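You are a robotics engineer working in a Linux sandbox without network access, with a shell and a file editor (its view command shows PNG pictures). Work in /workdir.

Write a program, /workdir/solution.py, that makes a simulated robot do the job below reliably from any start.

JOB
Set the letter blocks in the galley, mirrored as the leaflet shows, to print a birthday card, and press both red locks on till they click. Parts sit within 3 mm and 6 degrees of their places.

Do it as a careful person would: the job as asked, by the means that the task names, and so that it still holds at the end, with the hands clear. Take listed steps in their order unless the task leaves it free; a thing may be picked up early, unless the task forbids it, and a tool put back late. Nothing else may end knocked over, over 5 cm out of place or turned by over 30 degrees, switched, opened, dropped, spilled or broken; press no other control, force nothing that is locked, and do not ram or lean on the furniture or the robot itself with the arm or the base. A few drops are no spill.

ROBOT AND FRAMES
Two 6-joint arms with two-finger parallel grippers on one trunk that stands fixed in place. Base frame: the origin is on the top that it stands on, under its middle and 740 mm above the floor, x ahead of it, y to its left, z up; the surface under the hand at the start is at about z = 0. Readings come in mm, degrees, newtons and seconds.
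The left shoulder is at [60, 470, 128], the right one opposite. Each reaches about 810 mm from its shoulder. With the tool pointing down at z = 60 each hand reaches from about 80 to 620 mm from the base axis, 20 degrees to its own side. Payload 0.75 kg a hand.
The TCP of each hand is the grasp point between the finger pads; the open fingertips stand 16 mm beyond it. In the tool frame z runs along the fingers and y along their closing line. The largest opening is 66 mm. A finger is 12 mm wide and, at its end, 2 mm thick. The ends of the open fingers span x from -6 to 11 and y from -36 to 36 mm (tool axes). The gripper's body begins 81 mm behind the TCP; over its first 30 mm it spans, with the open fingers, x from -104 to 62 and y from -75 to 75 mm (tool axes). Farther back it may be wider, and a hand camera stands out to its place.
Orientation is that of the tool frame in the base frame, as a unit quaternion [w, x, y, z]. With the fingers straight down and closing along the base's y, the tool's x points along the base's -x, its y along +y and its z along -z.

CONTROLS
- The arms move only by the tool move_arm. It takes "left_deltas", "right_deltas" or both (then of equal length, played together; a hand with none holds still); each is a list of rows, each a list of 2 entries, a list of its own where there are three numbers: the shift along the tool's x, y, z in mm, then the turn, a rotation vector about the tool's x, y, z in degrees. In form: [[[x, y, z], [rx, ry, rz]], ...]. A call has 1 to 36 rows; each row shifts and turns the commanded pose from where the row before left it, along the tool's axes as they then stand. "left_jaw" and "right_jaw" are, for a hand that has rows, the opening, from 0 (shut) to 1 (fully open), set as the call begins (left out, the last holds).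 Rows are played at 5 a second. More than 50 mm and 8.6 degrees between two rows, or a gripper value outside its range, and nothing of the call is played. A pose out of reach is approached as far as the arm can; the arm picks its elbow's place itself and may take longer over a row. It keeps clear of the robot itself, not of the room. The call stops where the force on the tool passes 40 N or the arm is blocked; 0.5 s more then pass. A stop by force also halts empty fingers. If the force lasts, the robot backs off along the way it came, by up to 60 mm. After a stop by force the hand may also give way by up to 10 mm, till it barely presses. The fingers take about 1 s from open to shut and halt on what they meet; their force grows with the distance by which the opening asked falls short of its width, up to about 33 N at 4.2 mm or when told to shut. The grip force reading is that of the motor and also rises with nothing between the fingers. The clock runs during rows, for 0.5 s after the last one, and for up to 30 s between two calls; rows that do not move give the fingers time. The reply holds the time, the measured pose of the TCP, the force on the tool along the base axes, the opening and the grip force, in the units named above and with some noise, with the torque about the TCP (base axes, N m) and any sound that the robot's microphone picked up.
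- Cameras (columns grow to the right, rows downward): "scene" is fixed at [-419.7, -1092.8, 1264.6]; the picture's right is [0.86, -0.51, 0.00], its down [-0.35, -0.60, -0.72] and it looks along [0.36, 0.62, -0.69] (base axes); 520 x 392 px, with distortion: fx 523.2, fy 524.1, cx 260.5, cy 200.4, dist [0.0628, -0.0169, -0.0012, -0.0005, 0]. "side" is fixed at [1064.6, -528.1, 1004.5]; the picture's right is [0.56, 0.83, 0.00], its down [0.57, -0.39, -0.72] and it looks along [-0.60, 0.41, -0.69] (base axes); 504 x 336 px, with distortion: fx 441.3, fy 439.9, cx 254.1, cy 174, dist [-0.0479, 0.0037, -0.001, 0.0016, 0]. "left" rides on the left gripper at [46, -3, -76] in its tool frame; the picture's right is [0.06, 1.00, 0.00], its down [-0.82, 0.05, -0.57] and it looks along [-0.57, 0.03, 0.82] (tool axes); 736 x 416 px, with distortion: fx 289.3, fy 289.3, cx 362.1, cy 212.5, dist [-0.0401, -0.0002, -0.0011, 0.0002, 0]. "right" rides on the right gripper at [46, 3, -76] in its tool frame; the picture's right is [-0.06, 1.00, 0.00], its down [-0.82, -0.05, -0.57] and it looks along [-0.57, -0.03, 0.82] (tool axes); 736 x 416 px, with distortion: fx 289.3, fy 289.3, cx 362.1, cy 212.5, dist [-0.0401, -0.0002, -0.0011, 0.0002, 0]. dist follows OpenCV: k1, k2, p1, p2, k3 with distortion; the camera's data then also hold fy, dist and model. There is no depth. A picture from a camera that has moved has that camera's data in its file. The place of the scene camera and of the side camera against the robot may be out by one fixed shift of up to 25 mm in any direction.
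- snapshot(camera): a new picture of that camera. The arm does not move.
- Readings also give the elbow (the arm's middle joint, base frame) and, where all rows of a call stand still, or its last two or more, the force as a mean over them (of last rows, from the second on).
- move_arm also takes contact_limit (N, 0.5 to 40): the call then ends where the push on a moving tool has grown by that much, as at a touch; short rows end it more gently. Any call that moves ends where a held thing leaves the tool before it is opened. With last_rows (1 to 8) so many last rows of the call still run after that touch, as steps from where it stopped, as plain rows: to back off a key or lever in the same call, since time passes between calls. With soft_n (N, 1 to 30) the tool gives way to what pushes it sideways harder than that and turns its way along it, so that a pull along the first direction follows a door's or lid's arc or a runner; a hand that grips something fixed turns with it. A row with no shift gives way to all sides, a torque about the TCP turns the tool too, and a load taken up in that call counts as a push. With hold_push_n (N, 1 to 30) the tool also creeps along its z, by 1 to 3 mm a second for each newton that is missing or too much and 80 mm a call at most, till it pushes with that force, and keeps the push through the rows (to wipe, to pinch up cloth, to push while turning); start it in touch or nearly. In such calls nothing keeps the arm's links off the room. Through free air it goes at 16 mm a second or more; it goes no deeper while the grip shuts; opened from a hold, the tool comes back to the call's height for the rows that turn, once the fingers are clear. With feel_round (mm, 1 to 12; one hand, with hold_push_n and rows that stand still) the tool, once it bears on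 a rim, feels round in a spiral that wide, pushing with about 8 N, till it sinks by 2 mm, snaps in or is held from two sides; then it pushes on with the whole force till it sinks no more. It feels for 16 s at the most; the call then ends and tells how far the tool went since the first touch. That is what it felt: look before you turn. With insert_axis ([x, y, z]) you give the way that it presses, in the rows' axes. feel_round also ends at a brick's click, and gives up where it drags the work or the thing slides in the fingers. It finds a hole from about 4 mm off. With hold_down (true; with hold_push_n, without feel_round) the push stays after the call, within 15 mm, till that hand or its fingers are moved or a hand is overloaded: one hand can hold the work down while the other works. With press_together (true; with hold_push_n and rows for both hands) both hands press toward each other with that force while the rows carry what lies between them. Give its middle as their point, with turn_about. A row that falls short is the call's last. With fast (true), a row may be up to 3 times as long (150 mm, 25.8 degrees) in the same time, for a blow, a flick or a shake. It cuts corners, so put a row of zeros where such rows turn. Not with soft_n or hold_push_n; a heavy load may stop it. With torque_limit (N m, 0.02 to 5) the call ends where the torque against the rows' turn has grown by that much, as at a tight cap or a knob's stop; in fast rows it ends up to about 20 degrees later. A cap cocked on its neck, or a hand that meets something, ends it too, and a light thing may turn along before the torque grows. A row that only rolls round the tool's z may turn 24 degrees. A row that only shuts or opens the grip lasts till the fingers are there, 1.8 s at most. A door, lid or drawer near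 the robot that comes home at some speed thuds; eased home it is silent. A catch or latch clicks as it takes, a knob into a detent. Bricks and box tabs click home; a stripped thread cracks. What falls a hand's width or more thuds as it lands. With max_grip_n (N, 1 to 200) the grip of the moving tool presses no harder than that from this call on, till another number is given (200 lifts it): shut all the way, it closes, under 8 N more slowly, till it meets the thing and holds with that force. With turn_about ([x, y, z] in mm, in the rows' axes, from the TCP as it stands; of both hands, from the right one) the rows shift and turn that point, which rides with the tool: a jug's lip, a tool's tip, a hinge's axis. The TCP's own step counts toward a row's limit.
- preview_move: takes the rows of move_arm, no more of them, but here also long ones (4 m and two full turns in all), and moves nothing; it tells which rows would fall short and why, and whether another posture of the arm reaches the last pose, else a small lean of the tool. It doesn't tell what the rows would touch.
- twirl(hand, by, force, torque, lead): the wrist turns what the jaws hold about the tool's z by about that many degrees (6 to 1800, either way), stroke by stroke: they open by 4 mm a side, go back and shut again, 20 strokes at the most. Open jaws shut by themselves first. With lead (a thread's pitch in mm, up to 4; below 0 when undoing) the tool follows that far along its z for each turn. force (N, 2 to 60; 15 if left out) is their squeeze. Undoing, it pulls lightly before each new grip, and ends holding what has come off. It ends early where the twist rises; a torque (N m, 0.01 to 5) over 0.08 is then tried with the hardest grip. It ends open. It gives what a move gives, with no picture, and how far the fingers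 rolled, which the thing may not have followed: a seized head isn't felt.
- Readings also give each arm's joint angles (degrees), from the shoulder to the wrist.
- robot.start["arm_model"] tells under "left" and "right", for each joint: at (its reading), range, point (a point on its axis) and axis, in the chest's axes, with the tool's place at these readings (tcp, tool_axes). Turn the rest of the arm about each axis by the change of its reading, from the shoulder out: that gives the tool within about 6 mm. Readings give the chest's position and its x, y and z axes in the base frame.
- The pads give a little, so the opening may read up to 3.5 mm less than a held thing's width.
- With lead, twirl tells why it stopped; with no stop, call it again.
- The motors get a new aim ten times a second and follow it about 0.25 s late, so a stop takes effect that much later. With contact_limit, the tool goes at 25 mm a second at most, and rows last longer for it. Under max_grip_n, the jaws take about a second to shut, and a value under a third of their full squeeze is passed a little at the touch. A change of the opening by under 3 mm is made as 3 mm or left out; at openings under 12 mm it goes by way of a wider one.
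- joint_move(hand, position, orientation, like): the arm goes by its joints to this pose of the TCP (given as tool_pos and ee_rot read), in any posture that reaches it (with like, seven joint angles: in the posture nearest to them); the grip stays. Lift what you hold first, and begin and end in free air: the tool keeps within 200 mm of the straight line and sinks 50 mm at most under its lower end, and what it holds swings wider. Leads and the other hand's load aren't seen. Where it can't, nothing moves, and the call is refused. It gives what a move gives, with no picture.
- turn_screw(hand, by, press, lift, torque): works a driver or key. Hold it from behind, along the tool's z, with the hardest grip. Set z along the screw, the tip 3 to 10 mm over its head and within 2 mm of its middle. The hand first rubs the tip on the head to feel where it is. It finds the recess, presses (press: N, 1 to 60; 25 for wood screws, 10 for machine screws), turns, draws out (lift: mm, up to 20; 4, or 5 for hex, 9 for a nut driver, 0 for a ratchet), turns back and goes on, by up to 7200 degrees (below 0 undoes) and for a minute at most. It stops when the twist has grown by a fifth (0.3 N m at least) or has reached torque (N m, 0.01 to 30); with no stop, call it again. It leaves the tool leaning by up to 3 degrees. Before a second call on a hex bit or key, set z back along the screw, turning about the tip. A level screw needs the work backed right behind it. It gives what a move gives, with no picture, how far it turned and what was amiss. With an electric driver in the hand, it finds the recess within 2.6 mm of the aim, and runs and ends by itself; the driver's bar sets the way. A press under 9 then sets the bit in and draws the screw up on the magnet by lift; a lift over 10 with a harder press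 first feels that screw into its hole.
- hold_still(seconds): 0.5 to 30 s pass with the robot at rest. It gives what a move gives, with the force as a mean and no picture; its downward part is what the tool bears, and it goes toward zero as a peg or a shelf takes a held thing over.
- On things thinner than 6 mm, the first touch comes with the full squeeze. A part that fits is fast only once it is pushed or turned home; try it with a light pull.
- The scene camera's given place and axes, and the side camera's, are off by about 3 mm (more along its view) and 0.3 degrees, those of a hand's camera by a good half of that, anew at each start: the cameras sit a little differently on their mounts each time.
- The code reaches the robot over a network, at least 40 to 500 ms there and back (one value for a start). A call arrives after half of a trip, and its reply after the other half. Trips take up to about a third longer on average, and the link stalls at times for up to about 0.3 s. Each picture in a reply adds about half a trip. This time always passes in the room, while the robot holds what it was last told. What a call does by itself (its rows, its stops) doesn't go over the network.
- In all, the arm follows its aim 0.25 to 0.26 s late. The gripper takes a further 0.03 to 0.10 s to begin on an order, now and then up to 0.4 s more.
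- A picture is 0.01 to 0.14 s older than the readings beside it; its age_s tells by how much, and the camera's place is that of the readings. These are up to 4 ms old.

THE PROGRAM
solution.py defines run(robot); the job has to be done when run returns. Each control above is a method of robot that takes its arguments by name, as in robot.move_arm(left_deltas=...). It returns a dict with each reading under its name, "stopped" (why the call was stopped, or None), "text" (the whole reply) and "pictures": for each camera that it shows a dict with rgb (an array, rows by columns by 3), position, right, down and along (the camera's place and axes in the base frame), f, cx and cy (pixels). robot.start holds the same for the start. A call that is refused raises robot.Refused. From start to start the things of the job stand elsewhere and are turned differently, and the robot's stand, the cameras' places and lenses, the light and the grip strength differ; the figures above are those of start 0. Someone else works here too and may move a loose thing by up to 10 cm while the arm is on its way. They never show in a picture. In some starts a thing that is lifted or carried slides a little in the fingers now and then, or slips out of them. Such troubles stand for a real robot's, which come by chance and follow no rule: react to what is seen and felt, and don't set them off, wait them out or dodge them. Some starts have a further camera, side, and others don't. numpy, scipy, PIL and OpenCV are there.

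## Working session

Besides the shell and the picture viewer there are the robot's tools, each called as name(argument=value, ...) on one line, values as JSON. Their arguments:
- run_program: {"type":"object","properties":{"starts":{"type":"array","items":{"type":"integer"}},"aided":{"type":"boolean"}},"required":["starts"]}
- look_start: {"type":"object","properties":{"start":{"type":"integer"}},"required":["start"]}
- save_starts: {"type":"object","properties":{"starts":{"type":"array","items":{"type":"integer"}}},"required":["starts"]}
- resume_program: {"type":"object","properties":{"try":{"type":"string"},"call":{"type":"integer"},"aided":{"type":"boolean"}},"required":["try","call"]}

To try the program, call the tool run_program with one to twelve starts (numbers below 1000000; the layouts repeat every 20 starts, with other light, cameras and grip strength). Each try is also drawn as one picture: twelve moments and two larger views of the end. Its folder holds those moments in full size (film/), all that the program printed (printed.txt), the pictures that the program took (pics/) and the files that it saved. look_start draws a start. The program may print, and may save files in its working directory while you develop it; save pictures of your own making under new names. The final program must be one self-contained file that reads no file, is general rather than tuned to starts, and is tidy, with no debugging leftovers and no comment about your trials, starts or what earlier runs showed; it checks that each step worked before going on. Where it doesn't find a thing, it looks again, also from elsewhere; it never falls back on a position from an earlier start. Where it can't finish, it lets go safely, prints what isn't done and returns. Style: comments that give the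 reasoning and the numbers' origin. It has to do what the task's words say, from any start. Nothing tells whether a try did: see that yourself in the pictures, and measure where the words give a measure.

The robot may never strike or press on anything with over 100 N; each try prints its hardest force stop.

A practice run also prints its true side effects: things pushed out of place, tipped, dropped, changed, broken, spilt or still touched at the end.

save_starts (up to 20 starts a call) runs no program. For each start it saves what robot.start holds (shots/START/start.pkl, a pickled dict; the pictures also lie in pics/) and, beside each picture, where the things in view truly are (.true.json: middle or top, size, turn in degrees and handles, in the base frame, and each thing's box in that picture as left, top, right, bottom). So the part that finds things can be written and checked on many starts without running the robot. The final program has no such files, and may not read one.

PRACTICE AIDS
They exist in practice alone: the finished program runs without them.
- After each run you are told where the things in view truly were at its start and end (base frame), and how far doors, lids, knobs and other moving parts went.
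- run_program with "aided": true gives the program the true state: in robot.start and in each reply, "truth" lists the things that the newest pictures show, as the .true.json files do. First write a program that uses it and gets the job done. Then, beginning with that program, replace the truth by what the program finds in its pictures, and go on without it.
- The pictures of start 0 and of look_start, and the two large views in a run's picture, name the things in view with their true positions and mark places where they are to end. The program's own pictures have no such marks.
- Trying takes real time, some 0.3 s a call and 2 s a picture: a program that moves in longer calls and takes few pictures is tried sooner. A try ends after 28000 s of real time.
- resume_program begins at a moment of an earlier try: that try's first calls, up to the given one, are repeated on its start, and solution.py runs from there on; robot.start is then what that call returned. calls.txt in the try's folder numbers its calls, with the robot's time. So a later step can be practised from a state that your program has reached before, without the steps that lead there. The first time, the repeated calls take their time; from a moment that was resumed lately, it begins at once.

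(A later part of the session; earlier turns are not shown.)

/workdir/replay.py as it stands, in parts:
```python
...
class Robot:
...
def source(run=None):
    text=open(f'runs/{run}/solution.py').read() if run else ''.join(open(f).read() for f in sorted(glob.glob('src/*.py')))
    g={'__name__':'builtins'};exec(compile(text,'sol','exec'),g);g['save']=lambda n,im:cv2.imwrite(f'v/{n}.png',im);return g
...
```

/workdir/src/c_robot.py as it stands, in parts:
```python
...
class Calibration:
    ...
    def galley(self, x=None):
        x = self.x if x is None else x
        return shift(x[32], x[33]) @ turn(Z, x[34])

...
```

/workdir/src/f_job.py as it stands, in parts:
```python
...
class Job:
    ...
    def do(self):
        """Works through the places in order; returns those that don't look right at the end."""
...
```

View /workdir/v/p.png

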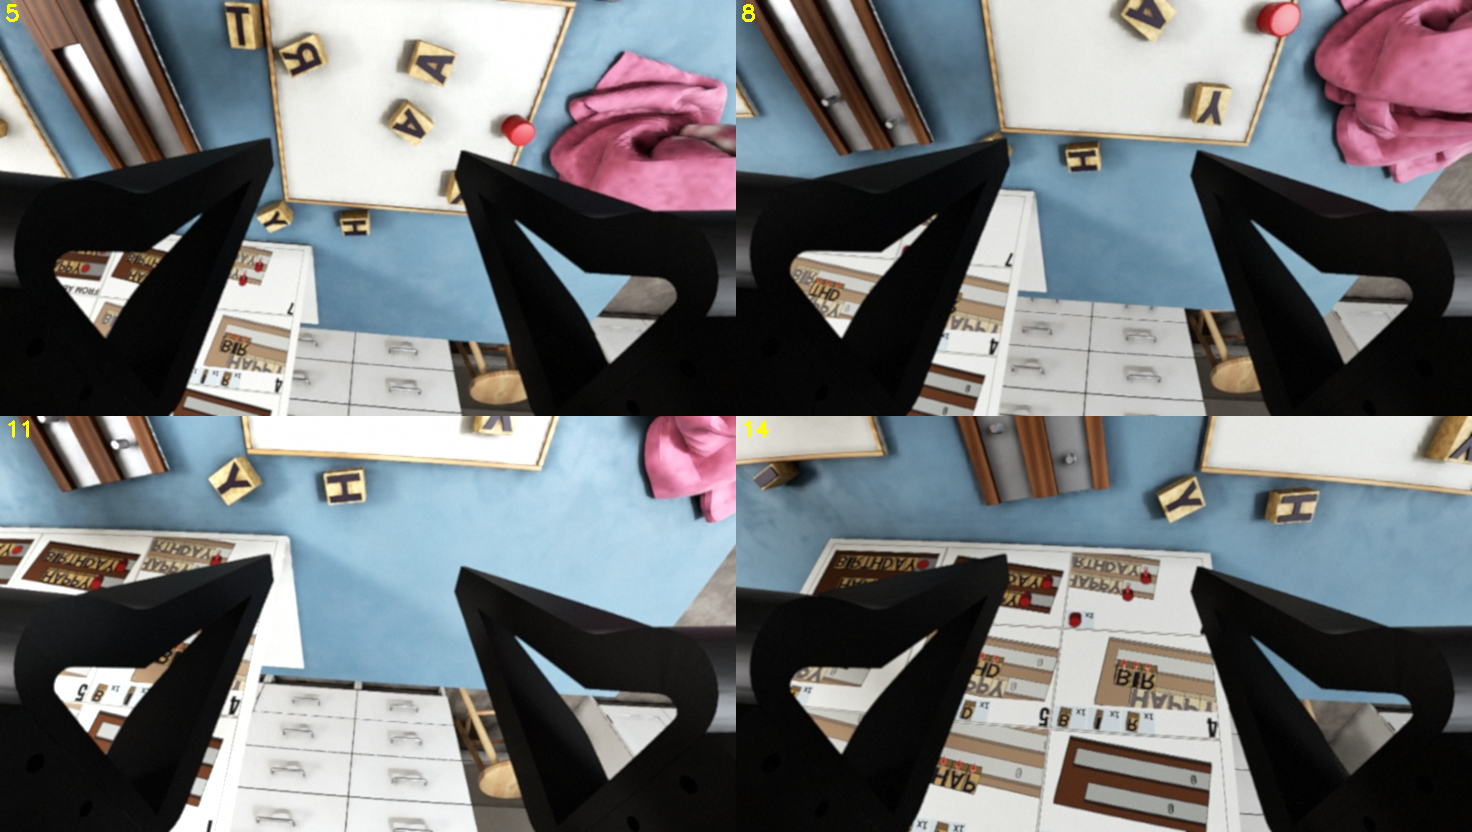

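```bash
cd /workdir && cat > tp.py <<'EOF'
"""tip trace during lock presses"""
from replay import *
run=sys.argv[1]
g=source(run);g['log']=lambda *x:(print('   ',*x) if x[0].startswith('  clicked') else 0)
J=[];old=g['Arm'].play;oldp=g['Job'].press_lock;cur=[None]
def pl(self,place):
    cur[0]=place
    try:return oldp(self,place)
    finally:cur[0]=None
g['Job'].press_lock=pl
def play(self,*a,**k):
    r=old(self,*a,**k);job=J[0];n=len(g['_CALLS'])
    if cur[0] is not None and self.opening<5:
        T=g['inverse'](job.scene.galley@cur[0].T)@self.tool;c=r0.calls[n-1][2]
        tip=g['apply'](T,g['TIP'])
        if tip[2]<45:print(n,self.hand[0],'tip',tip.round(1),'ax',T[:3,2].round(2),'F',c.get(self.hand+'_wrist_force'),'M',c.get(self.hand+'_wrist_torque'),'snap' if 'snap' in c['text'] else '')
    return r
g['Arm'].play=play
r=r0=Robot(run);job=g['Job'](g['_Spy'](r));J.append(job)
try:job.do()
except End as e:print(e)
EOF
time python3 tp.py 017_start48
```

```text
556 l tip [-0.9 -1.  33.3] ax [ 0.  0. -1.] F [2.8, -0.9, 4.0] M [0.07, 0.12, 0.03] 
557 l tip [-0.6 -1.2 32.8] ax [ 0.  0. -1.] F [2.7, -0.8, 2.8] M [0.06, 0.09, 0.02] 
558 l tip [ 0.3 -0.  28.5] ax [ 0.01  0.   -1.  ] F [-4.2, 6.8, 1.4] M [0.05, 0.0, 0.1] 
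559 l tip [ 0.1  0.6 28.3] ax [ 0.01  0.01 -1.  ] F [-4.2, 5.6, 6.3] M [0.16, 0.06, 0.02] 
560 l tip [ 0.1  0.6 28.3] ax [ 0.01  0.   -1.  ] F [-7.1, 10.6, 8.4] M [-0.17, -0.02, -0.04] 
561 l tip [ 0.2  0.9 28.2] ax [ 0.01  0.   -1.  ] F [-5.4, 7.6, 12.6] M [0.13, 0.25, -0.05] 
562 l tip [ 0.1  1.4 27.9] ax [ 0.01  0.01 -1.  ] F [-3.1, 5.3, 17.9] M [0.21, 0.33, -0.02] 
563 l tip [ 0.1  1.4 27.9] ax [ 0.01  0.01 -1.  ] F [-2.4, 3.9, 22.6] M [0.28, 0.44, -0.04] 
564 l tip [ 0.1  1.4 28. ] ax [ 0.    0.01 -1.  ] F [-3.5, 4.7, 26.5] M [0.34, 0.49, 0.02] 
565 l tip [-0.   1.5 28. ] ax [ 0.    0.01 -1.  ] F [-4.7, 6.6, 31.2] M [0.41, 0.53, 0.0] 
566 l tip [-0.   1.6 28. ] ax [ 0.    0.01 -1.  ] F [-4.7, 7.4, 36.1] M [0.46, 0.62, -0.04] 
567 l tip [-0.3  1.9 28.2] ax [-0.    0.02 -1.  ] F [-0.6, 1.2, 0.2] M [-0.14, 0.02, 0.0] 
568 l tip [ 0.2  2.5 29.7] ax [-0.    0.02 -1.  ] F [2.7, -5.2, -4.8] M [0.02, -0.1, 0.03] 
569 l tip [ 0.3  3.  32.8] ax [-0.    0.03 -1.  ] F [3.9, -6.4, -3.9] M [0.04, -0.02, 0.02] 
      clicked False
578 l tip [ 0.4 -0.2 32.9] ax [ 0.  0. -1.] F [1.5, -0.2, 3.2] M [0.08, 0.09, -0.1] 
579 l tip [ 0.6 -0.4 32.4] ax [ 0.  0. -1.] F [1.5, 0.0, 3.6] M [0.09, 0.1, -0.11] 
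580 l tip [ 0.1  0.9 28.4] ax [ 0.  0. -1.] F [-2.2, 2.7, 4.0] M [0.05, 0.11, 0.13] 
581 l tip [-0.   1.1 28.3] ax [ 0.  0. -1.] F [-1.2, 2.0, 8.3] M [-0.04, -0.09, 0.03] 
582 l tip [ 0.   1.2 28.3] ax [ 0.  0. -1.] F [-3.7, 5.4, 10.0] M [-0.18, 0.05, -0.06] 
583 l tip [-0.1  1.5 27.9] ax [ 0.    0.01 -1.  ] F [-1.7, 1.5, 13.1] M [0.14, 0.26, -0.05] 
584 l tip [-0.1  1.7 27.8] ax [ 0.    0.01 -1.  ] F [-0.8, 0.6, 19.5] M [0.19, 0.31, 0.0] 
585 l tip [-0.2  1.8 27.8] ax [-0.    0.01 -1.  ] F [-2.6, 3.1, 22.8] M [0.26, 0.4, 0.02] 
586 l tip [-0.3  1.8 27.8] ax [-0.01  0.01 -1.  ] F [-2.6, 3.7, 27.1] M [0.3, 0.48, 0.0] 
587 l tip [-0.3  1.8 27.9] ax [-0.01  0.01 -1.  ] F [-4.6, 4.9, 31.9] M [0.37, 0.55, -0.02] 
588 l tip [-0.4  1.9 27.9] ax [-0.01  0.02 -1.  ] F [-3.7, 6.2, 33.8] M [0.34, 0.53, -0.02] 
589 l tip [-0.1  2.8 28.3] ax [-0.01  0.02 -1.  ] F [0.2, 1.3, -0.1] M [-0.14, 0.03, -0.07] 
590 l tip [ 0.2  3.1 28.9] ax [-0.01  0.02 -1.  ] F [0.1, -1.5, -5.4] M [-0.07, -0.08, 0.03] 
591 l tip [ 0.3  3.5 30.4] ax [-0.01  0.02 -1.  ] F [2.3, -5.1, -4.5] M [0.04, -0.04, 0.03] 
      clicked False
600 l tip [ 1.  -1.  29.8] ax [ 0.01 -0.01 -1.  ] F [2.4, -2.1, 1.8] M [0.07, 0.1, -0.12] 
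601 l tip [ 1.1 -1.7 28.1] ax [ 0.01 -0.01 -1.  ] F [3.2, -3.6, 2.4] M [0.08, 0.07, -0.11] 
602 l tip [ 0.2 -1.2 28.3] ax [ 0.   -0.01 -1.  ] F [2.2, -3.0, -3.1] M [-0.03, 0.03, 0.11] 
603 l tip [ 0.1  0.7 29.3] ax [ 0.    0.01 -1.  ] F [7.1, -11.2, -1.8] M [0.09, 0.07, 0.11] 
604 l tip [-0.5  1.8 28.2] ax [-0.    0.01 -1.  ] F [-5.7, 9.3, 3.9] M [-0.23, -0.01, -0.11] 
605 l tip [-0.7  2.1 28.2] ax [-0.01  0.01 -1.  ] F [0.0, -0.8, 6.1] M [-0.14, 0.03, 0.16] 
606 l tip [-0.6  2.2 28.2] ax [-0.    0.01 -1.  ] F [-7.1, 9.1, 7.0] M [-0.15, -0.04, -0.04] 
607 l tip [-0.8  2.4 28.3] ax [-0.    0.01 -1.  ] F [-3.8, 5.3, 11.2] M [0.17, 0.1, -0.04] 
608 l tip [-0.6  3.1 27.9] ax [-0.    0.01 -1.  ] F [-2.8, 2.0, 16.4] M [0.16, 0.25, -0.01] 
609 l tip [-0.7  3.1 27.9] ax [-0.01  0.02 -1.  ] F [-0.6, 0.9, 21.0] M [0.17, 0.3, 0.02] 
610 l tip [-0.7  3.1 28. ] ax [-0.01  0.02 -1.  ] F [-2.3, 2.2, 24.6] M [0.2, 0.38, -0.01] 
611 l tip [-0.6  2.8 27.1] ax [-0.01  0.02 -1.  ] F [-6.6, 9.0, 26.6] M [0.32, 0.32, -0.01] snap
612 l tip [-0.5  2.6 26.9] ax [-0.01  0.02 -1.  ] F [0.5, -1.8, 0.4] M [-0.05, -0.07, 0.03] 
613 l tip [-0.4  2.9 27.1] ax [-0.01  0.02 -1.  ] F [0.5, -0.6, -0.3] M [0.16, 0.03, 0.02] 
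      clicked True
776 l tip [-1.5 -0.5 34.3] ax [ 0.  0. -1.] F [1.5, -0.3, 3.1] M [0.12, 0.06, -0.14] 
777 l tip [-1.3 -0.6 33.8] ax [ 0.  0. -1.] F [1.5, -0.7, 3.1] M [0.14, 0.03, -0.11] 
778 l tip [ 1.   1.  28.9] ax [ 0.01  0.   -1.  ] F [-5.1, 4.6, 1.4] M [0.04, -0.07, 0.1] 
779 l tip [ 0.5  1.2 28. ] ax [ 0.01  0.   -1.  ] F [-4.9, 6.0, 6.1] M [0.08, 0.16, -0.1] 
780 l tip [ 0.5  1.9 28. ] ax [ 0.01  0.   -1.  ] F [-8.9, 9.4, 8.6] M [-0.02, -0.02, -0.12] 
781 l tip [ 0.3  2.1 27.9] ax [ 0.01  0.   -1.  ] F [-5.0, 6.0, 15.7] M [0.15, 0.31, -0.05] 
782 l tip [ 0.3  2.1 27.9] ax [ 0.01  0.   -1.  ] F [-4.5, 4.9, 20.9] M [0.26, 0.35, -0.06] 
783 l tip [ 0.4  2.2 27.9] ax [ 0.01  0.   -1.  ] F [-4.0, 5.4, 25.8] M [0.32, 0.41, -0.08] 
784 l tip [ 0.3  2.3 27.9] ax [ 0.01  0.   -1.  ] F [-6.9, 5.2, 29.9] M [0.38, 0.45, -0.08] 
785 l tip [ 0.6  2.5 27.9] ax [ 0.01  0.01 -1.  ] F [-7.0, 7.0, 35.8] M [0.49, 0.5, -0.06] 
786 l tip [ 0.4  3.2 27.9] ax [ 0.01  0.01 -1.  ] F [2.8, -2.2, 2.1] M [-0.11, -0.06, 0.05] 
787 l tip [-0.1  4.  31.1] ax [ 0.01  0.01 -1.  ] F [1.6, -1.1, -5.3] M [-0.04, -0.09, 0.0] 
788 l tip [-0.9  5.  35. ] ax [ 0.    0.01 -1.  ] F [-0.4, -0.7, -4.6] M [-0.06, -0.11, 0.02] 
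      clicked False
797 l tip [ 0.2 -0.4 35.1] ax [ 0.01 -0.   -1.  ] F [0.6, -0.3, 2.8] M [0.11, 0.06, -0.15] 
798 l tip [ 0.2 -0.3 34.7] ax [ 0.01 -0.   -1.  ] F [1.2, 0.1, 2.9] M [0.13, 0.07, -0.15] 
799 l tip [ 0.6  0.  30.4] ax [ 0.01 -0.   -1.  ] F [-3.7, 3.9, 1.6] M [0.08, 0.0, 0.09] 
800 l tip [-0.4  1.1 28.4] ax [ 0.01 -0.   -1.  ] F [-6.1, 6.6, 2.9] M [-0.18, -0.06, -0.08] 
801 l tip [-0.8  1.5 28.3] ax [ 0.01  0.   -1.  ] F [-4.7, 5.0, 6.2] M [-0.19, -0.03, -0.11] 
802 l tip [-0.6  1.8 28.3] ax [ 0.01 -0.   -1.  ] F [-6.9, 7.8, 8.2] M [-0.16, -0.06, 0.07] 
803 l tip [-0.5  2.1 28.1] ax [ 0.01 -0.   -1.  ] F [-4.8, 6.7, 13.1] M [0.13, 0.14, 0.06] 
804 l tip [-0.5  2.1 27.1] ax [ 0.01 -0.   -1.  ] F [-3.5, 3.1, 16.4] M [-0.02, 0.02, -0.02] snap
805 l tip [-0.5  1.7 27. ] ax [ 0.01 -0.   -1.  ] F [1.0, -0.9, 0.6] M [0.03, 0.07, -0.02] 
806 l tip [-0.8  2.2 27.1] ax [ 0.01  0.   -1.  ] F [2.7, -2.3, 0.9] M [0.09, 0.16, 0.0] 
      clicked True
real	1m3.427s
user	1m22.248s
sys	0m5.654s
```

```bash
cd /workdir && time python3 tp.py 017_start43 | cut -c1-130; grep -E "^5(5[0-9]|6[0-9]) " runs/017_start48/calls.txt | cut -c1-150; for r in runs/01[3-5]*; do echo $r $(grep -E "press |snap|pop|clicked|STOPPED" $r/log.txt | sed -E 's/\[[0-9]+\] +//; s/press ([0-9-]+)\.[0-9].*/\1/; s/TEXT heard: //; s/STOPPED.*limit at ([0-9]+).*/STOP\1/; s/TEXT.*//; s/clicked (.).*/=\1|/' | tr '\n' ' ') | cut -c1-330; done
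```

```text
1071 r tip [-0.8 -0.3 34.7] ax [-0.    0.01 -1.  ] F [-0.1, 0.9, 4.1] M [-0.11, -0.01, -0.06] 
1072 r tip [-0.8 -0.3 34.4] ax [-0.    0.01 -1.  ] F [0.7, 0.9, 2.4] M [-0.12, 0.0, -0.06] 
1073 r tip [-0.1 -1.3 29.8] ax [ 0. -0. -1.] F [-4.4, -7.9, 0.2] M [0.05, 0.06, 0.08] 
1074 r tip [ 0.  -0.7 28.1] ax [ 0. -0. -1.] F [-4.7, -9.1, 5.6] M [-0.06, 0.04, -0.04] 
1075 r tip [-0.  -0.6 28.1] ax [ 0. -0. -1.] F [-4.1, -8.0, 6.9] M [-0.15, 0.08, 0.15] 
1076 r tip [-0.   0.4 27.9] ax [ 0.  0. -1.] F [-3.5, -3.8, 11.3] M [-0.23, 0.18, -0.05] 
1077 r tip [-0.   0.5 27.8] ax [ 0.  0. -1.] F [-2.5, -2.3, 18.3] M [-0.29, 0.28, -0.02] 
1078 r tip [-0.   0.6 27.9] ax [ 0.  0. -1.] F [-3.5, -4.8, 23.0] M [-0.35, 0.32, -0.03] 
1079 r tip [ 0.   0.6 27.9] ax [ 0.    0.01 -1.  ] F [-4.6, -7.6, 28.2] M [-0.41, 0.51, 0.0] 
1080 r tip [ 0.   0.7 27.9] ax [ 0.    0.01 -1.  ] F [-8.3, -12.1, 30.9] M [-0.14, 0.34, -0.03] 
1081 r tip [ 0.1  2.1 28. ] ax [ 0.    0.02 -1.  ] F [1.4, 2.1, 0.6] M [0.11, 0.0, 0.0] 
1082 r tip [ 0.   1.9 32. ] ax [ 0.    0.01 -1.  ] F [-0.5, -0.1, -6.6] M [0.08, -0.05, -0.07] 
1083 r tip [ 0.4  2.9 35.3] ax [ 0.    0.01 -1.  ] F [-0.3, 0.0, -6.1] M [0.09, -0.06, -0.07] 
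      clicked False
1092 r tip [-0.5  0.3 33.3] ax [-0. -0. -1.] F [0.4, 2.6, 3.8] M [-0.02, 0.06, 0.04] 
1093 r tip [-0.4  0.1 32.8] ax [-0. -0. -1.] F [0.5, 1.3, 4.4] M [-0.09, 0.09, 0.02] 
1094 r tip [-0.4 -0.1 27.6] ax [-0.01 -0.01 -1.  ] F [-3.7, -4.8, 3.9] M [-0.07, 0.09, 0.03] 
1095 r tip [-0.3  0.3 27.5] ax [-0.   -0.01 -1.  ] F [-5.9, -11.4, 8.9] M [0.15, 0.06, 0.14] 
1096 r tip [ 0.1  0.3 27.5] ax [-0.   -0.01 -1.  ] F [-6.7, -9.7, 12.1] M [-0.07, 0.19, 0.15] 
1097 r tip [-0.3  0.2 26.8] ax [-0.   -0.02 -1.  ] F [-7.2, -10.4, 16.6] M [-0.03, 0.15, 0.07] snap
1098 r tip [-0.5 -0.7 26.8] ax [-0.01 -0.02 -1.  ] F [-5.8, -8.4, -1.5] M [0.05, -0.11, -0.05] 
1099 r tip [-0.4 -0.6 26.9] ax [-0.01 -0.02 -1.  ] F [-2.2, -3.3, 0.3] M [-0.06, -0.06, -0.04] 
      clicked True
1133 r tip [-0.5  0.8 33.7] ax [-0.  0. -1.] F [-0.7, 2.6, 3.9] M [-0.1, 0.02, -0.06] 
1134 r tip [-0.6  0.6 33.2] ax [-0.  0. -1.] F [-0.1, 1.9, 3.7] M [-0.11, -0.05, -0.07] 
1135 r tip [ 0.3 -0.9 27.8] ax [ 0.   -0.01 -1.  ] F [-3.1, -8.1, 2.5] M [-0.02, 0.12, 0.03] 
1136 r tip [ 0.4 -0.5 27.7] ax [-0.   -0.01 -1.  ] F [-3.5, -7.2, 9.9] M [-0.19, 0.06, -0.02] 
1137 r tip [ 0.3  0.2 27.7] ax [-0.   -0.01 -1.  ] F [-4.3, -9.2, 12.6] M [-0.18, 0.09, 0.02] 
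1138 r tip [ 0.6 -0.  26.7] ax [-0.   -0.01 -1.  ] F [-2.4, -6.1, 21.7] M [-0.38, 0.14, -0.04] snap
1139 r tip [ 0.2 -0.6 26.7] ax [-0.   -0.02 -1.  ] F [-3.2, -6.3, -1.8] M [0.09, -0.1, 0.02] 
1140 r tip [ 0.2 -0.8 27. ] ax [-0.   -0.02 -1.  ] F [-2.1, -4.7, -1.1] M [0.09, -0.04, 0.04] 
      clicked True
550 868.6 s snapshot
551 869.3 s preview_move
552 873.2 s move_arm
553 873.6 s preview_move
554 880.5 s move_arm
555 881.0 s snapshot
556 883.1 s move_arm
557 884.2 s move_arm
558 885.9 s move_arm
559 887.4 s move_arm
560 889.1 s move_arm
561 890.3 s move_arm
562 891.5 s move_arm
563 892.6 s move_arm
564 893.7 s move_arm
565 894.8 s move_arm
566 895.9 s move_arm
567 897.3 s move_arm
568 898.4 s move_arm
569 899.5 s move_arm
runs/013_start0
runs/013_start2
runs/013_start7 16 21 snap =T| 15 snap =T|
runs/013_start9
runs/014_start20 13 snap =T| 13 16 19 snap =T|
runs/014_start27 15 20 snap =T| 11 14 17 20 23 snap =T|
runs/015_start24 10 17 20 24 24 28 snap =T| 14 19 snap =T|
runs/015_start25 14 18 snap =T| 13 16 18 snap =T|
runs/015_start26 STOP43 STOP41 STOP41 12 16 21 23 28 31 33 snap stops so far: 4, the hardest at 43 N stopped in row 1 (right hand): the force on the tool passed its limit at 42 N (the readings are from after the stop); the commanded pose is now the measured one STOP42 pop stops so far: 4, the hardest at 43 N =T| 14 snap stops so
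runs/015_start28
real	1m4.200s
user	1m23.036s
sys	0m4.665s
```

```bash
cd /workdir && cat > solution.py <<'EOF'
import math
def run(robot):
    def go(rows, tag, **k):
        r = robot.move_arm(left_deltas=[[list(v), [0, 0, 0]] for v in rows], **k)
        print(tag, r["left_tool_pos"], r["left_wrist_force"], r["stopped"] and "STOP", "snap" in r["text"])
        return "snap" in r["text"]
    go([(0, 0, 0)] * 3, "still")
    for a in (3, 6, 9):
        for d in ((1, 0), (-1, 0), (0, 1), (0, -1)):
            if go([(a * d[0], a * d[1], 0), (0, 0, 0), (-a * d[0], -a * d[1], 0)], f"w{a} {d}"):
                return
EOF
```

```text
(no output)
```

resume_program(try="017_start48", call=564)

```text
start 48: the program ran to its end; ended at 914 s after 13 calls; force stops 1, the hardest at 40 N; side effects: none; picture: runs/018_start48/film.png
truly, at the start (base frame, mm): type galley middle [289.0, 60.0, 10.0], turned -170.0 degrees; letter h block middle [408.0, 308.0, 12.0], turned -172.0 degrees; letter a block middle [219.0, 369.0, 17.0], turned 167.0 degrees; letter p block middle [230.0, -295.0, 17.0], turned -23.0 degrees; letter p block middle [302.0, -135.0, 17.0], turned -41.0 degrees; letter y block middle [343.0, 427.0, 17.0], turned -91.0 degrees; letter b block middle [260.0, -360.0, 12.0], turned 108.0 degrees; letter i block middle [397.0, -196.0, 12.0], turned -157.0 degrees; letter r block middle [220.0, 256.0, 17.0], turned 24.0 degrees; letter t block middle [199.0, 202.0, 12.0], turned 89.0 degrees; letter h block middle [336.0, -297.0, 17.0], turned 100.0 degrees; letter d block middle [258.0, -186.0, 17.0], turned 5.0 degrees; letter a block middle [274.0, 359.0, 17.0], turned -33.0 degrees; letter y block middle [408.0, 206.0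, 12.0], turned 31.0 degrees; line lock middle [272.0, 464.0, 18.0], turned -128.0 degrees; line lock middle [206.0, -158.0, 18.0], turned 146.0 degrees
truly, at the end (base frame, mm): type galley middle [290.0, 60.0, 10.0], turned -170.0 degrees; letter h block middle [273.0, 87.0, 18.0], turned 10.0 degrees; letter a block middle [325.0, 96.0, 18.0], turned -170.0 degrees; letter p block middle [284.0, 30.0, 18.0], turned -170.0 degrees; letter p block middle [307.0, 33.0, 18.0], turned -170.0 degrees; letter y block middle [331.0, 38.0, 18.0], turned -170.0 degrees; letter b block middle [191.0, 72.0, 18.0], turned -170.0 degrees; letter i block middle [209.0, 75.0, 18.0], turned -170.0 degrees; letter r block middle [227.0, 78.0, 18.0], turned -170.0 degrees; letter t block middle [250.0, 83.0, 18.0], turned -170.0 degrees; letter h block middle [233.0, 20.0, 18.0], turned -170.0 degrees; letter d block middle [299.0, 91.0, 18.0], turned -170.0 degrees; letter a block middle [259.0, 25.0, 18.0], turned -170.0 degrees; letter y block middle [353.0, 101.0, 18.0], turned -170.0 degrees; line lock middle [272.0, 464.0, 18.0], turned -128.0 degrees; line lock middle [358.0, 43.0, 20.0], turned -16.0 degrees
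still [360.6, 47.9, 48.0] [-4.3, 4.9, 26.6] None False
w3 (1, 0) [360.6, 47.8, 48.0] [-5.1, 7.8, 26.0] None False
w3 (-1, 0) [360.6, 47.8, 48.0] [-8.8, 11.5, 25.1] None False
w3 (0, 1) [360.7, 47.7, 48.0] [-6.8, 9.1, 25.0] None False
w3 (0, -1) [360.6, 47.8, 48.0] [-11.1, 15.8, 22.6] None False
w6 (1, 0) [360.8, 47.6, 48.0] [-5.9, 7.9, 25.6] None False
w6 (-1, 0) [360.7, 47.6, 48.0] [-14.0, 19.2, 22.1] None False
w6 (0, 1) [361.9, 47.2, 48.2] [-0.8, 1.6, 0.1] STOP False
w6 (0, -1) [360.8, 49.1, 50.9] [-6.9, 11.1, -1.0] None False
w9 (1, 0) [365.1, 48.3, 48.2] [8.8, -10.1, 3.2] None False
w9 (-1, 0) [359.8, 48.2, 48.4] [-5.7, 9.3, -1.0] None False
w9 (0, 1) [362.3, 44.2, 48.4] [8.5, -13.2, 2.6] None False
w9 (0, -1) [360.7, 49.6, 51.0] [-7.5, 11.2, -0.7] None False
```

```bash
cd /workdir && cat > solution.py <<'EOF'
import math
def run(robot):
    def go(rows, tag, **k):
        r = robot.move_arm(left_deltas=[[list(v), [0, 0, 0]] for v in rows], **k)
        print(tag, r["left_tool_pos"], r["left_wrist_force"], r["stopped"] and "STOP", "snap" in r["text"])
        if "snap" in r["text"]: raise StopIteration
    try:
        for k in range(2):
            go([(0, 0, -6)] * 4, "up")
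            go([(0, 0, 4)] * 6, "down")
        for d in ((-1, 0), (0, -1), (1, 0), (0, 1)):
            go([(0, 0, -6)] * 4, "up")
            go([(4 * d[0], 4 * d[1], 0), (0, 0, 0)], f"rub {d}")
            go([(-4 * d[0], -4 * d[1], 4)] + [(0, 0, 4)] * 5, "down")
    except StopIteration:
        pass
EOF
head -c 600 shots/0/pics/000_scene.true.json
```

```text
{"time_s": 0.0, "things": [{"name": "type galley", "centre": [269.0, -50.0, 10.0], "size": [248.0, 120.0, 20.0], "yaw": 154.0, "tilt": 0, "foot_top_z": [0.0, 20.0], "box": [237, 193, 286, 223]}, {"name": "letter h block", "centre": [257.0, 177.0, 17.0], "size": [26.0, 34.0, 23.0], "yaw": 24.0, "tilt": 0, "foot_top_z": [5.0, 28.0], "box": [233, 163, 245, 174]}, {"name": "letter a block", "centre": [329.0, 327.0, 17.0], "size": [28.0, 34.0, 23.0], "yaw": 25.0, "tilt": 0, "foot_top_z": [5.0, 28.0], "box": [230, 135, 242, 146]}, {"name": "letter p block", "centre": [386.0, -256.0, 17.0], "size": [
```

resume_program(try="017_start48", call=564)

```text
start 48: the program ran to its end; ended at 922 s after 16 calls; force stops 0; side effects: forme lock1 is still touched; picture: runs/019_start48/film.png
truly, at the start (base frame, mm): type galley middle [289.0, 60.0, 10.0], turned -170.0 degrees; letter h block middle [408.0, 308.0, 12.0], turned -172.0 degrees; letter a block middle [219.0, 369.0, 17.0], turned 167.0 degrees; letter p block middle [230.0, -295.0, 17.0], turned -23.0 degrees; letter p block middle [302.0, -135.0, 17.0], turned -41.0 degrees; letter y block middle [343.0, 427.0, 17.0], turned -91.0 degrees; letter b block middle [260.0, -360.0, 12.0], turned 108.0 degrees; letter i block middle [397.0, -196.0, 12.0], turned -157.0 degrees; letter r block middle [220.0, 256.0, 17.0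], turned 24.0 degrees; letter t block middle [199.0, 202.0, 12.0], turned 89.0 degrees; letter h block middle [336.0, -297.0, 17.0], turned 100.0 degrees; letter d block middle [258.0, -186.0, 17.0], turned 5.0 degrees; letter a block middle [274.0, 359.0, 17.0], turned -33.0 degrees; letter y block middle [408.0, 206.0, 12.0], turned 31.0 degrees; line lock middle [272.0, 464.0, 18.0], turned -128.0 degrees; line lock middle [206.0, -158.0, 18.0], turned 146.0 degrees
truly, at the end (base frame, mm): type galley middle [290.0, 60.0, 10.0], turned -170.0 degrees; letter h block middle [273.0, 87.0, 18.0], turned 10.0 degrees; letter a block middle [325.0, 96.0, 18.0], turned -170.0 degrees; letter p block middle [284.0, 30.0, 18.0], turned -170.0 degrees; letter p block middle [307.0, 33.0, 18.0], turned -170.0 degrees; letter y block middle [331.0, 38.0, 18.0], turned -170.0 degrees; letter b block middle [191.0, 72.0, 18.0], turned -170.0 degrees; letter i block middle [209.0, 75.0, 18.0], turned -170.0 degrees; letter r block middle [227.0, 78.0, 18.0], turned -170.0 degrees; letter t block middle [250.0, 83.0, 18.0], turned -170.0 degrees; letter h block middle [233.0, 20.0, 18.0], turned -170.0 degrees; letter d block middle [299.0, 91.0, 18.0], turned -170.0 degrees; letter a block middle [259.0, 25.0, 18.0], turned -170.0 degrees; letter y block middle [353.0, 101.0, 18.0], turned -170.0 degrees; line lock middle [272.0, 464.0, 18.0], turned -128.0 degrees; line lock middle [359.0, 42.0, 20.0], turned -20.0 degrees
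up [360.5, 48.3, 48.6] [-5.3, 7.2, 1.7] None False
down [361.0, 47.2, 48.3] [-3.2, 4.2, 26.2] None False
up [360.5, 48.1, 48.3] [-7.7, 11.1, 2.3] None False
down [361.5, 46.4, 48.0] [-2.6, 2.7, 25.1] None False
up [360.8, 48.4, 48.3] [-7.0, 10.5, 0.4] None False
rub (-1, 0) [360.8, 48.5, 48.2] [2.0, 0.2, 3.2] None False
down [361.0, 46.7, 48.1] [-3.8, 4.0, 26.8] None False
up [360.9, 48.0, 48.6] [-7.1, 11.3, 0.1] None False
rub (0, -1) [360.9, 48.1, 48.4] [7.3, -10.2, 5.0] None False
down [361.2, 46.8, 48.0] [-2.1, 3.5, 25.8] None False
up [361.1, 47.9, 48.4] [-7.6, 11.8, 1.2] None False
rub (1, 0) [361.3, 47.0, 48.6] [-10.3, 11.1, -0.1] None False
down [361.4, 46.3, 47.9] [-2.9, 3.3, 25.6] None False
up [361.2, 47.5, 48.2] [-7.7, 10.7, 1.1] None False
rub (0, 1) [362.3, 46.1, 48.5] [-8.1, 12.2, 0.9] None False
down [362.3, 46.0, 48.2] [-2.2, 1.3, 24.3] None False
```

```bash
cd /workdir && cat > solution.py <<'EOF'
import math
def run(robot):
    def go(rows, tag, **k):
        r = robot.move_arm(left_deltas=[[list(v), [0, 0, 0]] for v in rows], **k)
        print(tag, r["left_tool_pos"], r["left_ee_rot"], r["left_wrist_force"], r["stopped"] and "STOP", "snap" in r["text"])
        if "snap" in r["text"] or r["stopped"]: raise StopIteration
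    try:
        go([(0, 0, 0)] * 3, "still")
        for d, n in (((-1, 0), 3), ((0, 1), 3), ((1, 0), 5), ((0, -1), 5)):
            for k in range(n):
                go([(2 * d[0], 2 * d[1], 0)], f"w {d}")
    except StopIteration:
        pass
EOF
```

```text
(no output)
```

resume_program(try="017_start48", call=783)

```text
start 48: the program ran to its end; ended at 1317 s after 12 calls; force stops 3, the hardest at 46 N; side effects: forme lock0 is still touched; picture: runs/020_start48/film.png
truly, at the start (base frame, mm): type galley middle [289.0, 60.0, 10.0], turned -170.0 degrees; letter h block middle [408.0, 308.0, 12.0], turned -172.0 degrees; letter a block middle [219.0, 369.0, 17.0], turned 167.0 degrees; letter p block middle [230.0, -295.0, 17.0], turned -23.0 degrees; letter p block middle [302.0, -135.0, 17.0], turned -41.0 degrees; letter y block middle [343.0, 427.0, 17.0], turned -91.0 degrees; letter b block middle [260.0, -360.0, 12.0], turned 108.0 degrees; letter i block middle [397.0, -196.0, 12.0], turned -157.0 degrees; letter r block middle [220.0, 256.0, 17.0], turned 24.0 degrees; letter t block middle [199.0, 202.0, 12.0], turned 89.0 degrees; letter h block middle [336.0, -297.0, 17.0], turned 100.0 degrees; letter d block middle [258.0, -186.0, 17.0], turned 5.0 degrees; letter a block middle [274.0, 359.0, 17.0], turned -33.0 degrees; letter y block middle [408.0, 206.0, 12.0], turned 31.0 degrees; line lock middle [272.0, 464.0, 18.0], turned -128.0 degrees; line lock middle [206.0, -158.0, 18.0], turned 146.0 degrees
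truly, at the end (base frame, mm): type galley middle [290.0, 60.0, 10.0], turned -170.0 degrees; letter h block middle [274.0, 87.0, 18.0], turned 10.0 degrees; letter a block middle [325.0, 96.0, 18.0], turned -170.0 degrees; letter p block middle [284.0, 29.0, 18.0], turned -170.0 degrees; letter p block middle [307.0, 33.0, 18.0], turned -170.0 degrees; letter y block middle [332.0, 38.0, 18.0], turned -170.0 degrees; letter b block middle [191.0, 72.0, 18.0], turned -170.0 degrees; letter i block middle [209.0, 75.0, 18.0], turned -170.0 degrees; letter r block middle [227.0, 78.0, 18.0], turned -170.0 degrees; letter t block middle [250.0, 82.0, 18.0], turned -170.0 degrees; letter h block middle [233.0, 20.0, 18.0], turned -170.0 degrees; letter d block middle [299.0, 90.0, 18.0], turned -170.0 degrees; letter a block middle [260.0, 25.0, 18.0], turned -170.0 degrees; letter y block middle [353.0, 101.0, 18.0], turned -170.0 degrees; line lock middle [379.0, 105.0, 20.0], turned 64.0 degrees; line lock middle [359.0, 42.0, 19.0], turned -19.0 degrees
still [380.5, 109.1, 48.1] [-0.026, 0.996, 0.089, -0.003] [-5.5, 4.3, 25.5] None False
w (-1, 0) [380.3, 109.0, 48.1] [-0.025, 0.996, 0.09, -0.002] [-3.7, 4.3, 25.3] None False
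w (-1, 0) [380.1, 108.9, 48.1] [-0.023, 0.996, 0.091, 0.0] [-4.3, 4.6, 23.4] None False
w (-1, 0) [380.1, 108.9, 48.1] [-0.024, 0.996, 0.091, 0.002] [-4.1, 4.9, 23.0] None False
w (0, 1) [380.2, 108.8, 48.1] [-0.025, 0.996, 0.091, 0.003] [-10.0, 14.3, 21.5] None False
w (0, 1) [380.2, 108.7, 48.1] [-0.026, 0.995, 0.092, 0.002] [-13.8, 17.0, 22.0] None False
w (0, 1) [380.3, 108.6, 48.2] [-0.029, 0.995, 0.093, 0.001] [-15.7, 19.4, 21.9] None False
w (1, 0) [380.4, 108.5, 48.2] [-0.03, 0.995, 0.093, 0.001] [-15.6, 19.9, 22.1] None False
w (1, 0) [380.5, 108.3, 48.2] [-0.031, 0.995, 0.093, 0.0] [-17.4, 20.8, 22.9] None False
w (1, 0) [380.5, 108.2, 48.3] [-0.032, 0.995, 0.093, -0.001] [-19.0, 22.0, 23.5] None False
w (1, 0) [380.8, 108.1, 48.3] [-0.034, 0.995, 0.091, -0.002] [-20.2, 23.3, 24.4] None False
w (1, 0) [381.4, 107.2, 48.5] [-0.033, 0.995, 0.091, -0.002] [2.1, -3.2, 0.4] STOP False
```

```bash
cd /workdir && sed -i 's/for d, n in .*/for d, n in (((0, -1), 4), ((-1, 0), 3), ((1, 0), 6), ((0, -1), 2)):/' solution.py
```

```text
(no output)
```

resume_program(try="017_start48", call=783, aided=true)

```text
start 48: the program ran to its end; ended at 1307 s after 4 calls; force stops 0; side effects: forme lock0 is still touched; picture: runs/021_start48/film.png
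truly, at the start (base frame, mm): type galley middle [289.0, 60.0, 10.0], turned -170.0 degrees; letter h block middle [408.0, 308.0, 12.0], turned -172.0 degrees; letter a block middle [219.0, 369.0, 17.0], turned 167.0 degrees; letter p block middle [230.0, -295.0, 17.0], turned -23.0 degrees; letter p block middle [302.0, -135.0, 17.0], turned -41.0 degrees; letter y block middle [343.0, 427.0, 17.0], turned -91.0 degrees; letter b block middle [260.0, -360.0, 12.0], turned 108.0 degrees; letter i block middle [397.0, -196.0, 12.0], turned -157.0 degrees; letter r block middle [220.0, 256.0, 17.0], turned 24.0 degrees; letter t block middle [199.0, 202.0, 12.0], turned 89.0 degrees; letter h block middle [336.0, -297.0, 17.0], turned 100.0 degrees; letter d block middle [258.0, -186.0, 17.0], turned 5.0 degrees; letter a block middle [274.0, 359.0, 17.0], turned -33.0 degrees; letter y block middle [408.0, 206.0, 12.0], turned 31.0 degrees; line lock middle [272.0, 464.0, 18.0], turned -128.0 degrees; line lock middle [206.0, -158.0, 18.0], turned 146.0 degrees
truly, at the end (base frame, mm): type galley middle [290.0, 60.0, 10.0], turned -170.0 degrees; letter h block middle [273.0, 87.0, 18.0], turned 10.0 degrees; letter a block middle [325.0, 96.0, 18.0], turned -170.0 degrees; letter p block middle [284.0, 29.0, 18.0], turned -170.0 degrees; letter p block middle [307.0, 33.0, 18.0], turned -170.0 degrees; letter y block middle [332.0, 38.0, 18.0], turned -170.0 degrees; letter b block middle [191.0, 72.0, 18.0], turned -170.0 degrees; letter i block middle [209.0, 75.0, 18.0], turned -170.0 degrees; letter r block middle [227.0, 78.0, 18.0], turned -170.0 degrees; letter t block middle [250.0, 82.0, 18.0], turned -170.0 degrees; letter h block middle [233.0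, 20.0, 18.0], turned -170.0 degrees; letter d block middle [299.0, 90.0, 18.0], turned -170.0 degrees; letter a block middle [260.0, 25.0, 18.0], turned -170.0 degrees; letter y block middle [353.0, 101.0, 18.0], turned -170.0 degrees; line lock middle [379.0, 105.0, 19.0], turned 62.0 degrees; line lock middle [358.0, 42.0, 19.0], turned -19.0 degrees
still [380.5, 109.1, 48.1] [-0.026, 0.996, 0.089, -0.003] [-5.5, 4.3, 25.5] None False
w (0, -1) [380.4, 109.1, 48.1] [-0.024, 0.996, 0.089, -0.001] [-3.9, 3.0, 24.8] None False
w (0, -1) [380.2, 109.1, 48.0] [-0.021, 0.996, 0.089, 0.001] [-2.8, 0.4, 21.7] None False
w (0, -1) [379.5, 110.3, 47.3] [-0.021, 0.996, 0.088, 0.002] [-3.0, 0.4, 20.9] None True
```

```bash
cd /workdir && cat > solution.py <<'EOF'
import math, numpy as np
from scipy.spatial.transform import Rotation
def run(robot):
    s = robot.start
    hand = min(("left", "right"), key=lambda h: s[h + "_tool_pos"][2])
    w, *xyz = s[hand + "_ee_rot"]; R = Rotation.from_quat([*xyz, w]).as_matrix()
    inward = np.array([60, 470 if hand == "left" else -470, 0.]) - np.array(s[hand + "_tool_pos"]) * (1, 1, 0); inward /= np.linalg.norm(inward)
    across = np.cross([0, 0, 1], inward)
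    now = np.zeros(3)
    for depth in range(4, 60, 4):
        r = 1.5 + depth / 6
        pts = [r * (1 - math.cos(a)) * inward + r * math.sin(a) * across - (0, 0, depth) for a in np.radians(np.arange(0, 360, 60))]
        for k, p in enumerate(pts):
            rows = [[(R.T @ (p - now)).tolist(), [0, 0, 0]]]; now = p
            x = robot.move_arm(**{hand + "_deltas": rows})
            F = np.array(x[hand + "_wrist_force"])
            if k in (0, 3) or "snap" in x["text"] or x["stopped"]: print(depth, k, x[hand + "_tool_pos"], f"{F @ inward:.0f} {F @ across:.0f} {F[2]:.0f}", x["stopped"] and "STOP", "snap" in x["text"])
            if "snap" in x["text"] or x["stopped"]: return
EOF
```

```text
(no output)
```

resume_program(try="017_start48", call=560)

```text
start 48: the program ran to its end; ended at 904 s after 13 calls; force stops 0; side effects: forme lock1 is still touched; picture: runs/022_start48/film.png
truly, at the start (base frame, mm): type galley middle [289.0, 60.0, 10.0], turned -170.0 degrees; letter h block middle [408.0, 308.0, 12.0], turned -172.0 degrees; letter a block middle [219.0, 369.0, 17.0], turned 167.0 degrees; letter p block middle [230.0, -295.0, 17.0], turned -23.0 degrees; letter p block middle [302.0, -135.0, 17.0], turned -41.0 degrees; letter y block middle [343.0, 427.0, 17.0], turned -91.0 degrees; letter b block middle [260.0, -360.0, 12.0], turned 108.0 degrees; letter i block middle [397.0, -196.0, 12.0], turned -157.0 degrees; letter r block middle [220.0, 256.0, 17.0], turned 24.0 degrees; letter t block middle [199.0, 202.0, 12.0], turned 89.0 degrees; letter h block middle [336.0, -297.0, 17.0], turned 100.0 degrees; letter d block middle [258.0, -186.0, 17.0], turned 5.0 degrees; letter a block middle [274.0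, 359.0, 17.0], turned -33.0 degrees; letter y block middle [408.0, 206.0, 12.0], turned 31.0 degrees; line lock middle [272.0, 464.0, 18.0], turned -128.0 degrees; line lock middle [206.0, -158.0, 18.0], turned 146.0 degrees
truly, at the end (base frame, mm): type galley middle [289.0, 60.0, 10.0], turned -170.0 degrees; letter h block middle [273.0, 87.0, 18.0], turned 10.0 degrees; letter a block middle [325.0, 96.0, 18.0], turned -169.0 degrees; letter p block middle [284.0, 30.0, 18.0], turned -170.0 degrees; letter p block middle [307.0, 33.0, 18.0], turned -170.0 degrees; letter y block middle [331.0, 38.0, 18.0], turned -170.0 degrees; letter b block middle [191.0, 72.0, 18.0], turned -170.0 degrees; letter i block middle [209.0, 75.0, 18.0], turned -170.0 degrees; letter r block middle [227.0, 78.0, 18.0], turned -170.0 degrees; letter t block middle [250.0, 83.0, 18.0], turned -170.0 degrees; letter h block middle [233.0, 20.0, 18.0], turned -170.0 degrees; letter d block middle [299.0, 91.0, 18.0], turned -170.0 degrees; letter a block middle [259.0, 26.0, 18.0], turned -170.0 degrees; letter y block middle [353.0, 101.0, 18.0], turned -170.0 degrees; line lock middle [272.0, 464.0, 18.0], turned -128.0 degrees; line lock middle [358.0, 42.0, 19.0], turned -24.0 degrees
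4 0 [360.5, 48.5, 48.2] 10 0 12 None False
4 3 [360.2, 48.3, 47.7] -6 1 13 None False
8 0 [360.3, 48.0, 47.8] 17 0 17 None False
8 3 [360.1, 48.3, 47.6] -4 -0 16 None False
12 0 [360.3, 48.6, 47.2] 20 -1 17 None True
```

resume_program(try="017_start43", call=1075)

```text
start 43: the program ran to its end; ended at 1606 s after 7 calls; force stops 0; side effects: forme lock0 is still touched; picture: runs/023_start43/film.png
truly, at the start (base frame, mm): type galley middle [338.0, -114.0, 10.0], turned -14.0 degrees; letter h block middle [387.0, 197.0, 17.0], turned -164.0 degrees; letter a block middle [362.0, 310.0, 17.0], turned 87.0 degrees; letter p block middle [192.0, -373.0, 12.0], turned 143.0 degrees; letter p block middle [274.0, -298.0, 17.0], turned 59.0 degrees; letter y block middle [318.0, 261.0, 17.0], turned 173.0 degrees; letter b block middle [394.0, -332.0, 17.0], turned -5.0 degrees; letter i block middle [462.0, -376.0, 6.0], turned -40.0 degrees; letter r block middle [244.0, 142.0, 17.0], turned 138.0 degrees; letter t block middle [362.0, 129.0, 17.0], turned 95.0 degrees; letter h block middle [292.0, -451.0, 17.0], turned -30.0 degrees; letter d block middle [378.0, -251.0, 17.0], turned 11.0 degrees; letter a block middle [458.0, 136.0, 12.0], turned -137.0 degrees; letter y block middle [339.0, 198.0, 17.0], turned -179.0 degrees; line lock middle [198.0, 82.0, 13.0], turned 134.0 degrees; line lock middle [283.0, -398.0, 18.0], turned -179.0 degrees
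truly, at the end (base frame, mm): type galley middle [338.0, -113.0, 10.0], turned -14.0 degrees; letter h block middle [406.0, -100.0, 18.0], turned 166.0 degrees; letter a block middle [380.0, -93.0, 18.0], turned -14.0 degrees; letter p block middle [333.0, -81.0, 18.0], turned -14.0 degrees; letter p block middle [356.0, -87.0, 18.0], turned -14.0 degrees; letter y block middle [309.0, -75.0, 18.0], turned -14.0 degrees; letter b block middle [423.0, -164.0, 18.0], turned -14.0 degrees; letter i block middle [406.0, -160.0, 18.0], turned 166.0 degrees; letter r block middle [388.0, -156.0, 18.0], turned -14.0 degrees; letter t block middle [365.0, -150.0, 18.0], turned -14.0 degrees; letter h block middle [342.0, -144.0, 18.0], turned 166.0 degrees; letter d block middle [317.0, -138.0, 18.0], turned -14.0 degrees; letter a block middle [291.0, -131.0, 18.0], turned -15.0 degrees; letter y block middle [265.0, -125.0, 18.0], turned -15.0 degrees; line lock middle [283.0, -69.0, 19.0], turned 29.0 degrees; line lock middle [283.0, -398.0, 18.0], turned -179.0 degrees
4 0 [291.2, -75.5, 46.4] 8 0 14 None False
4 3 [291.1, -75.7, 46.3] -4 0 13 None False
8 0 [290.9, -76.0, 45.6] 16 0 16 None True
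```

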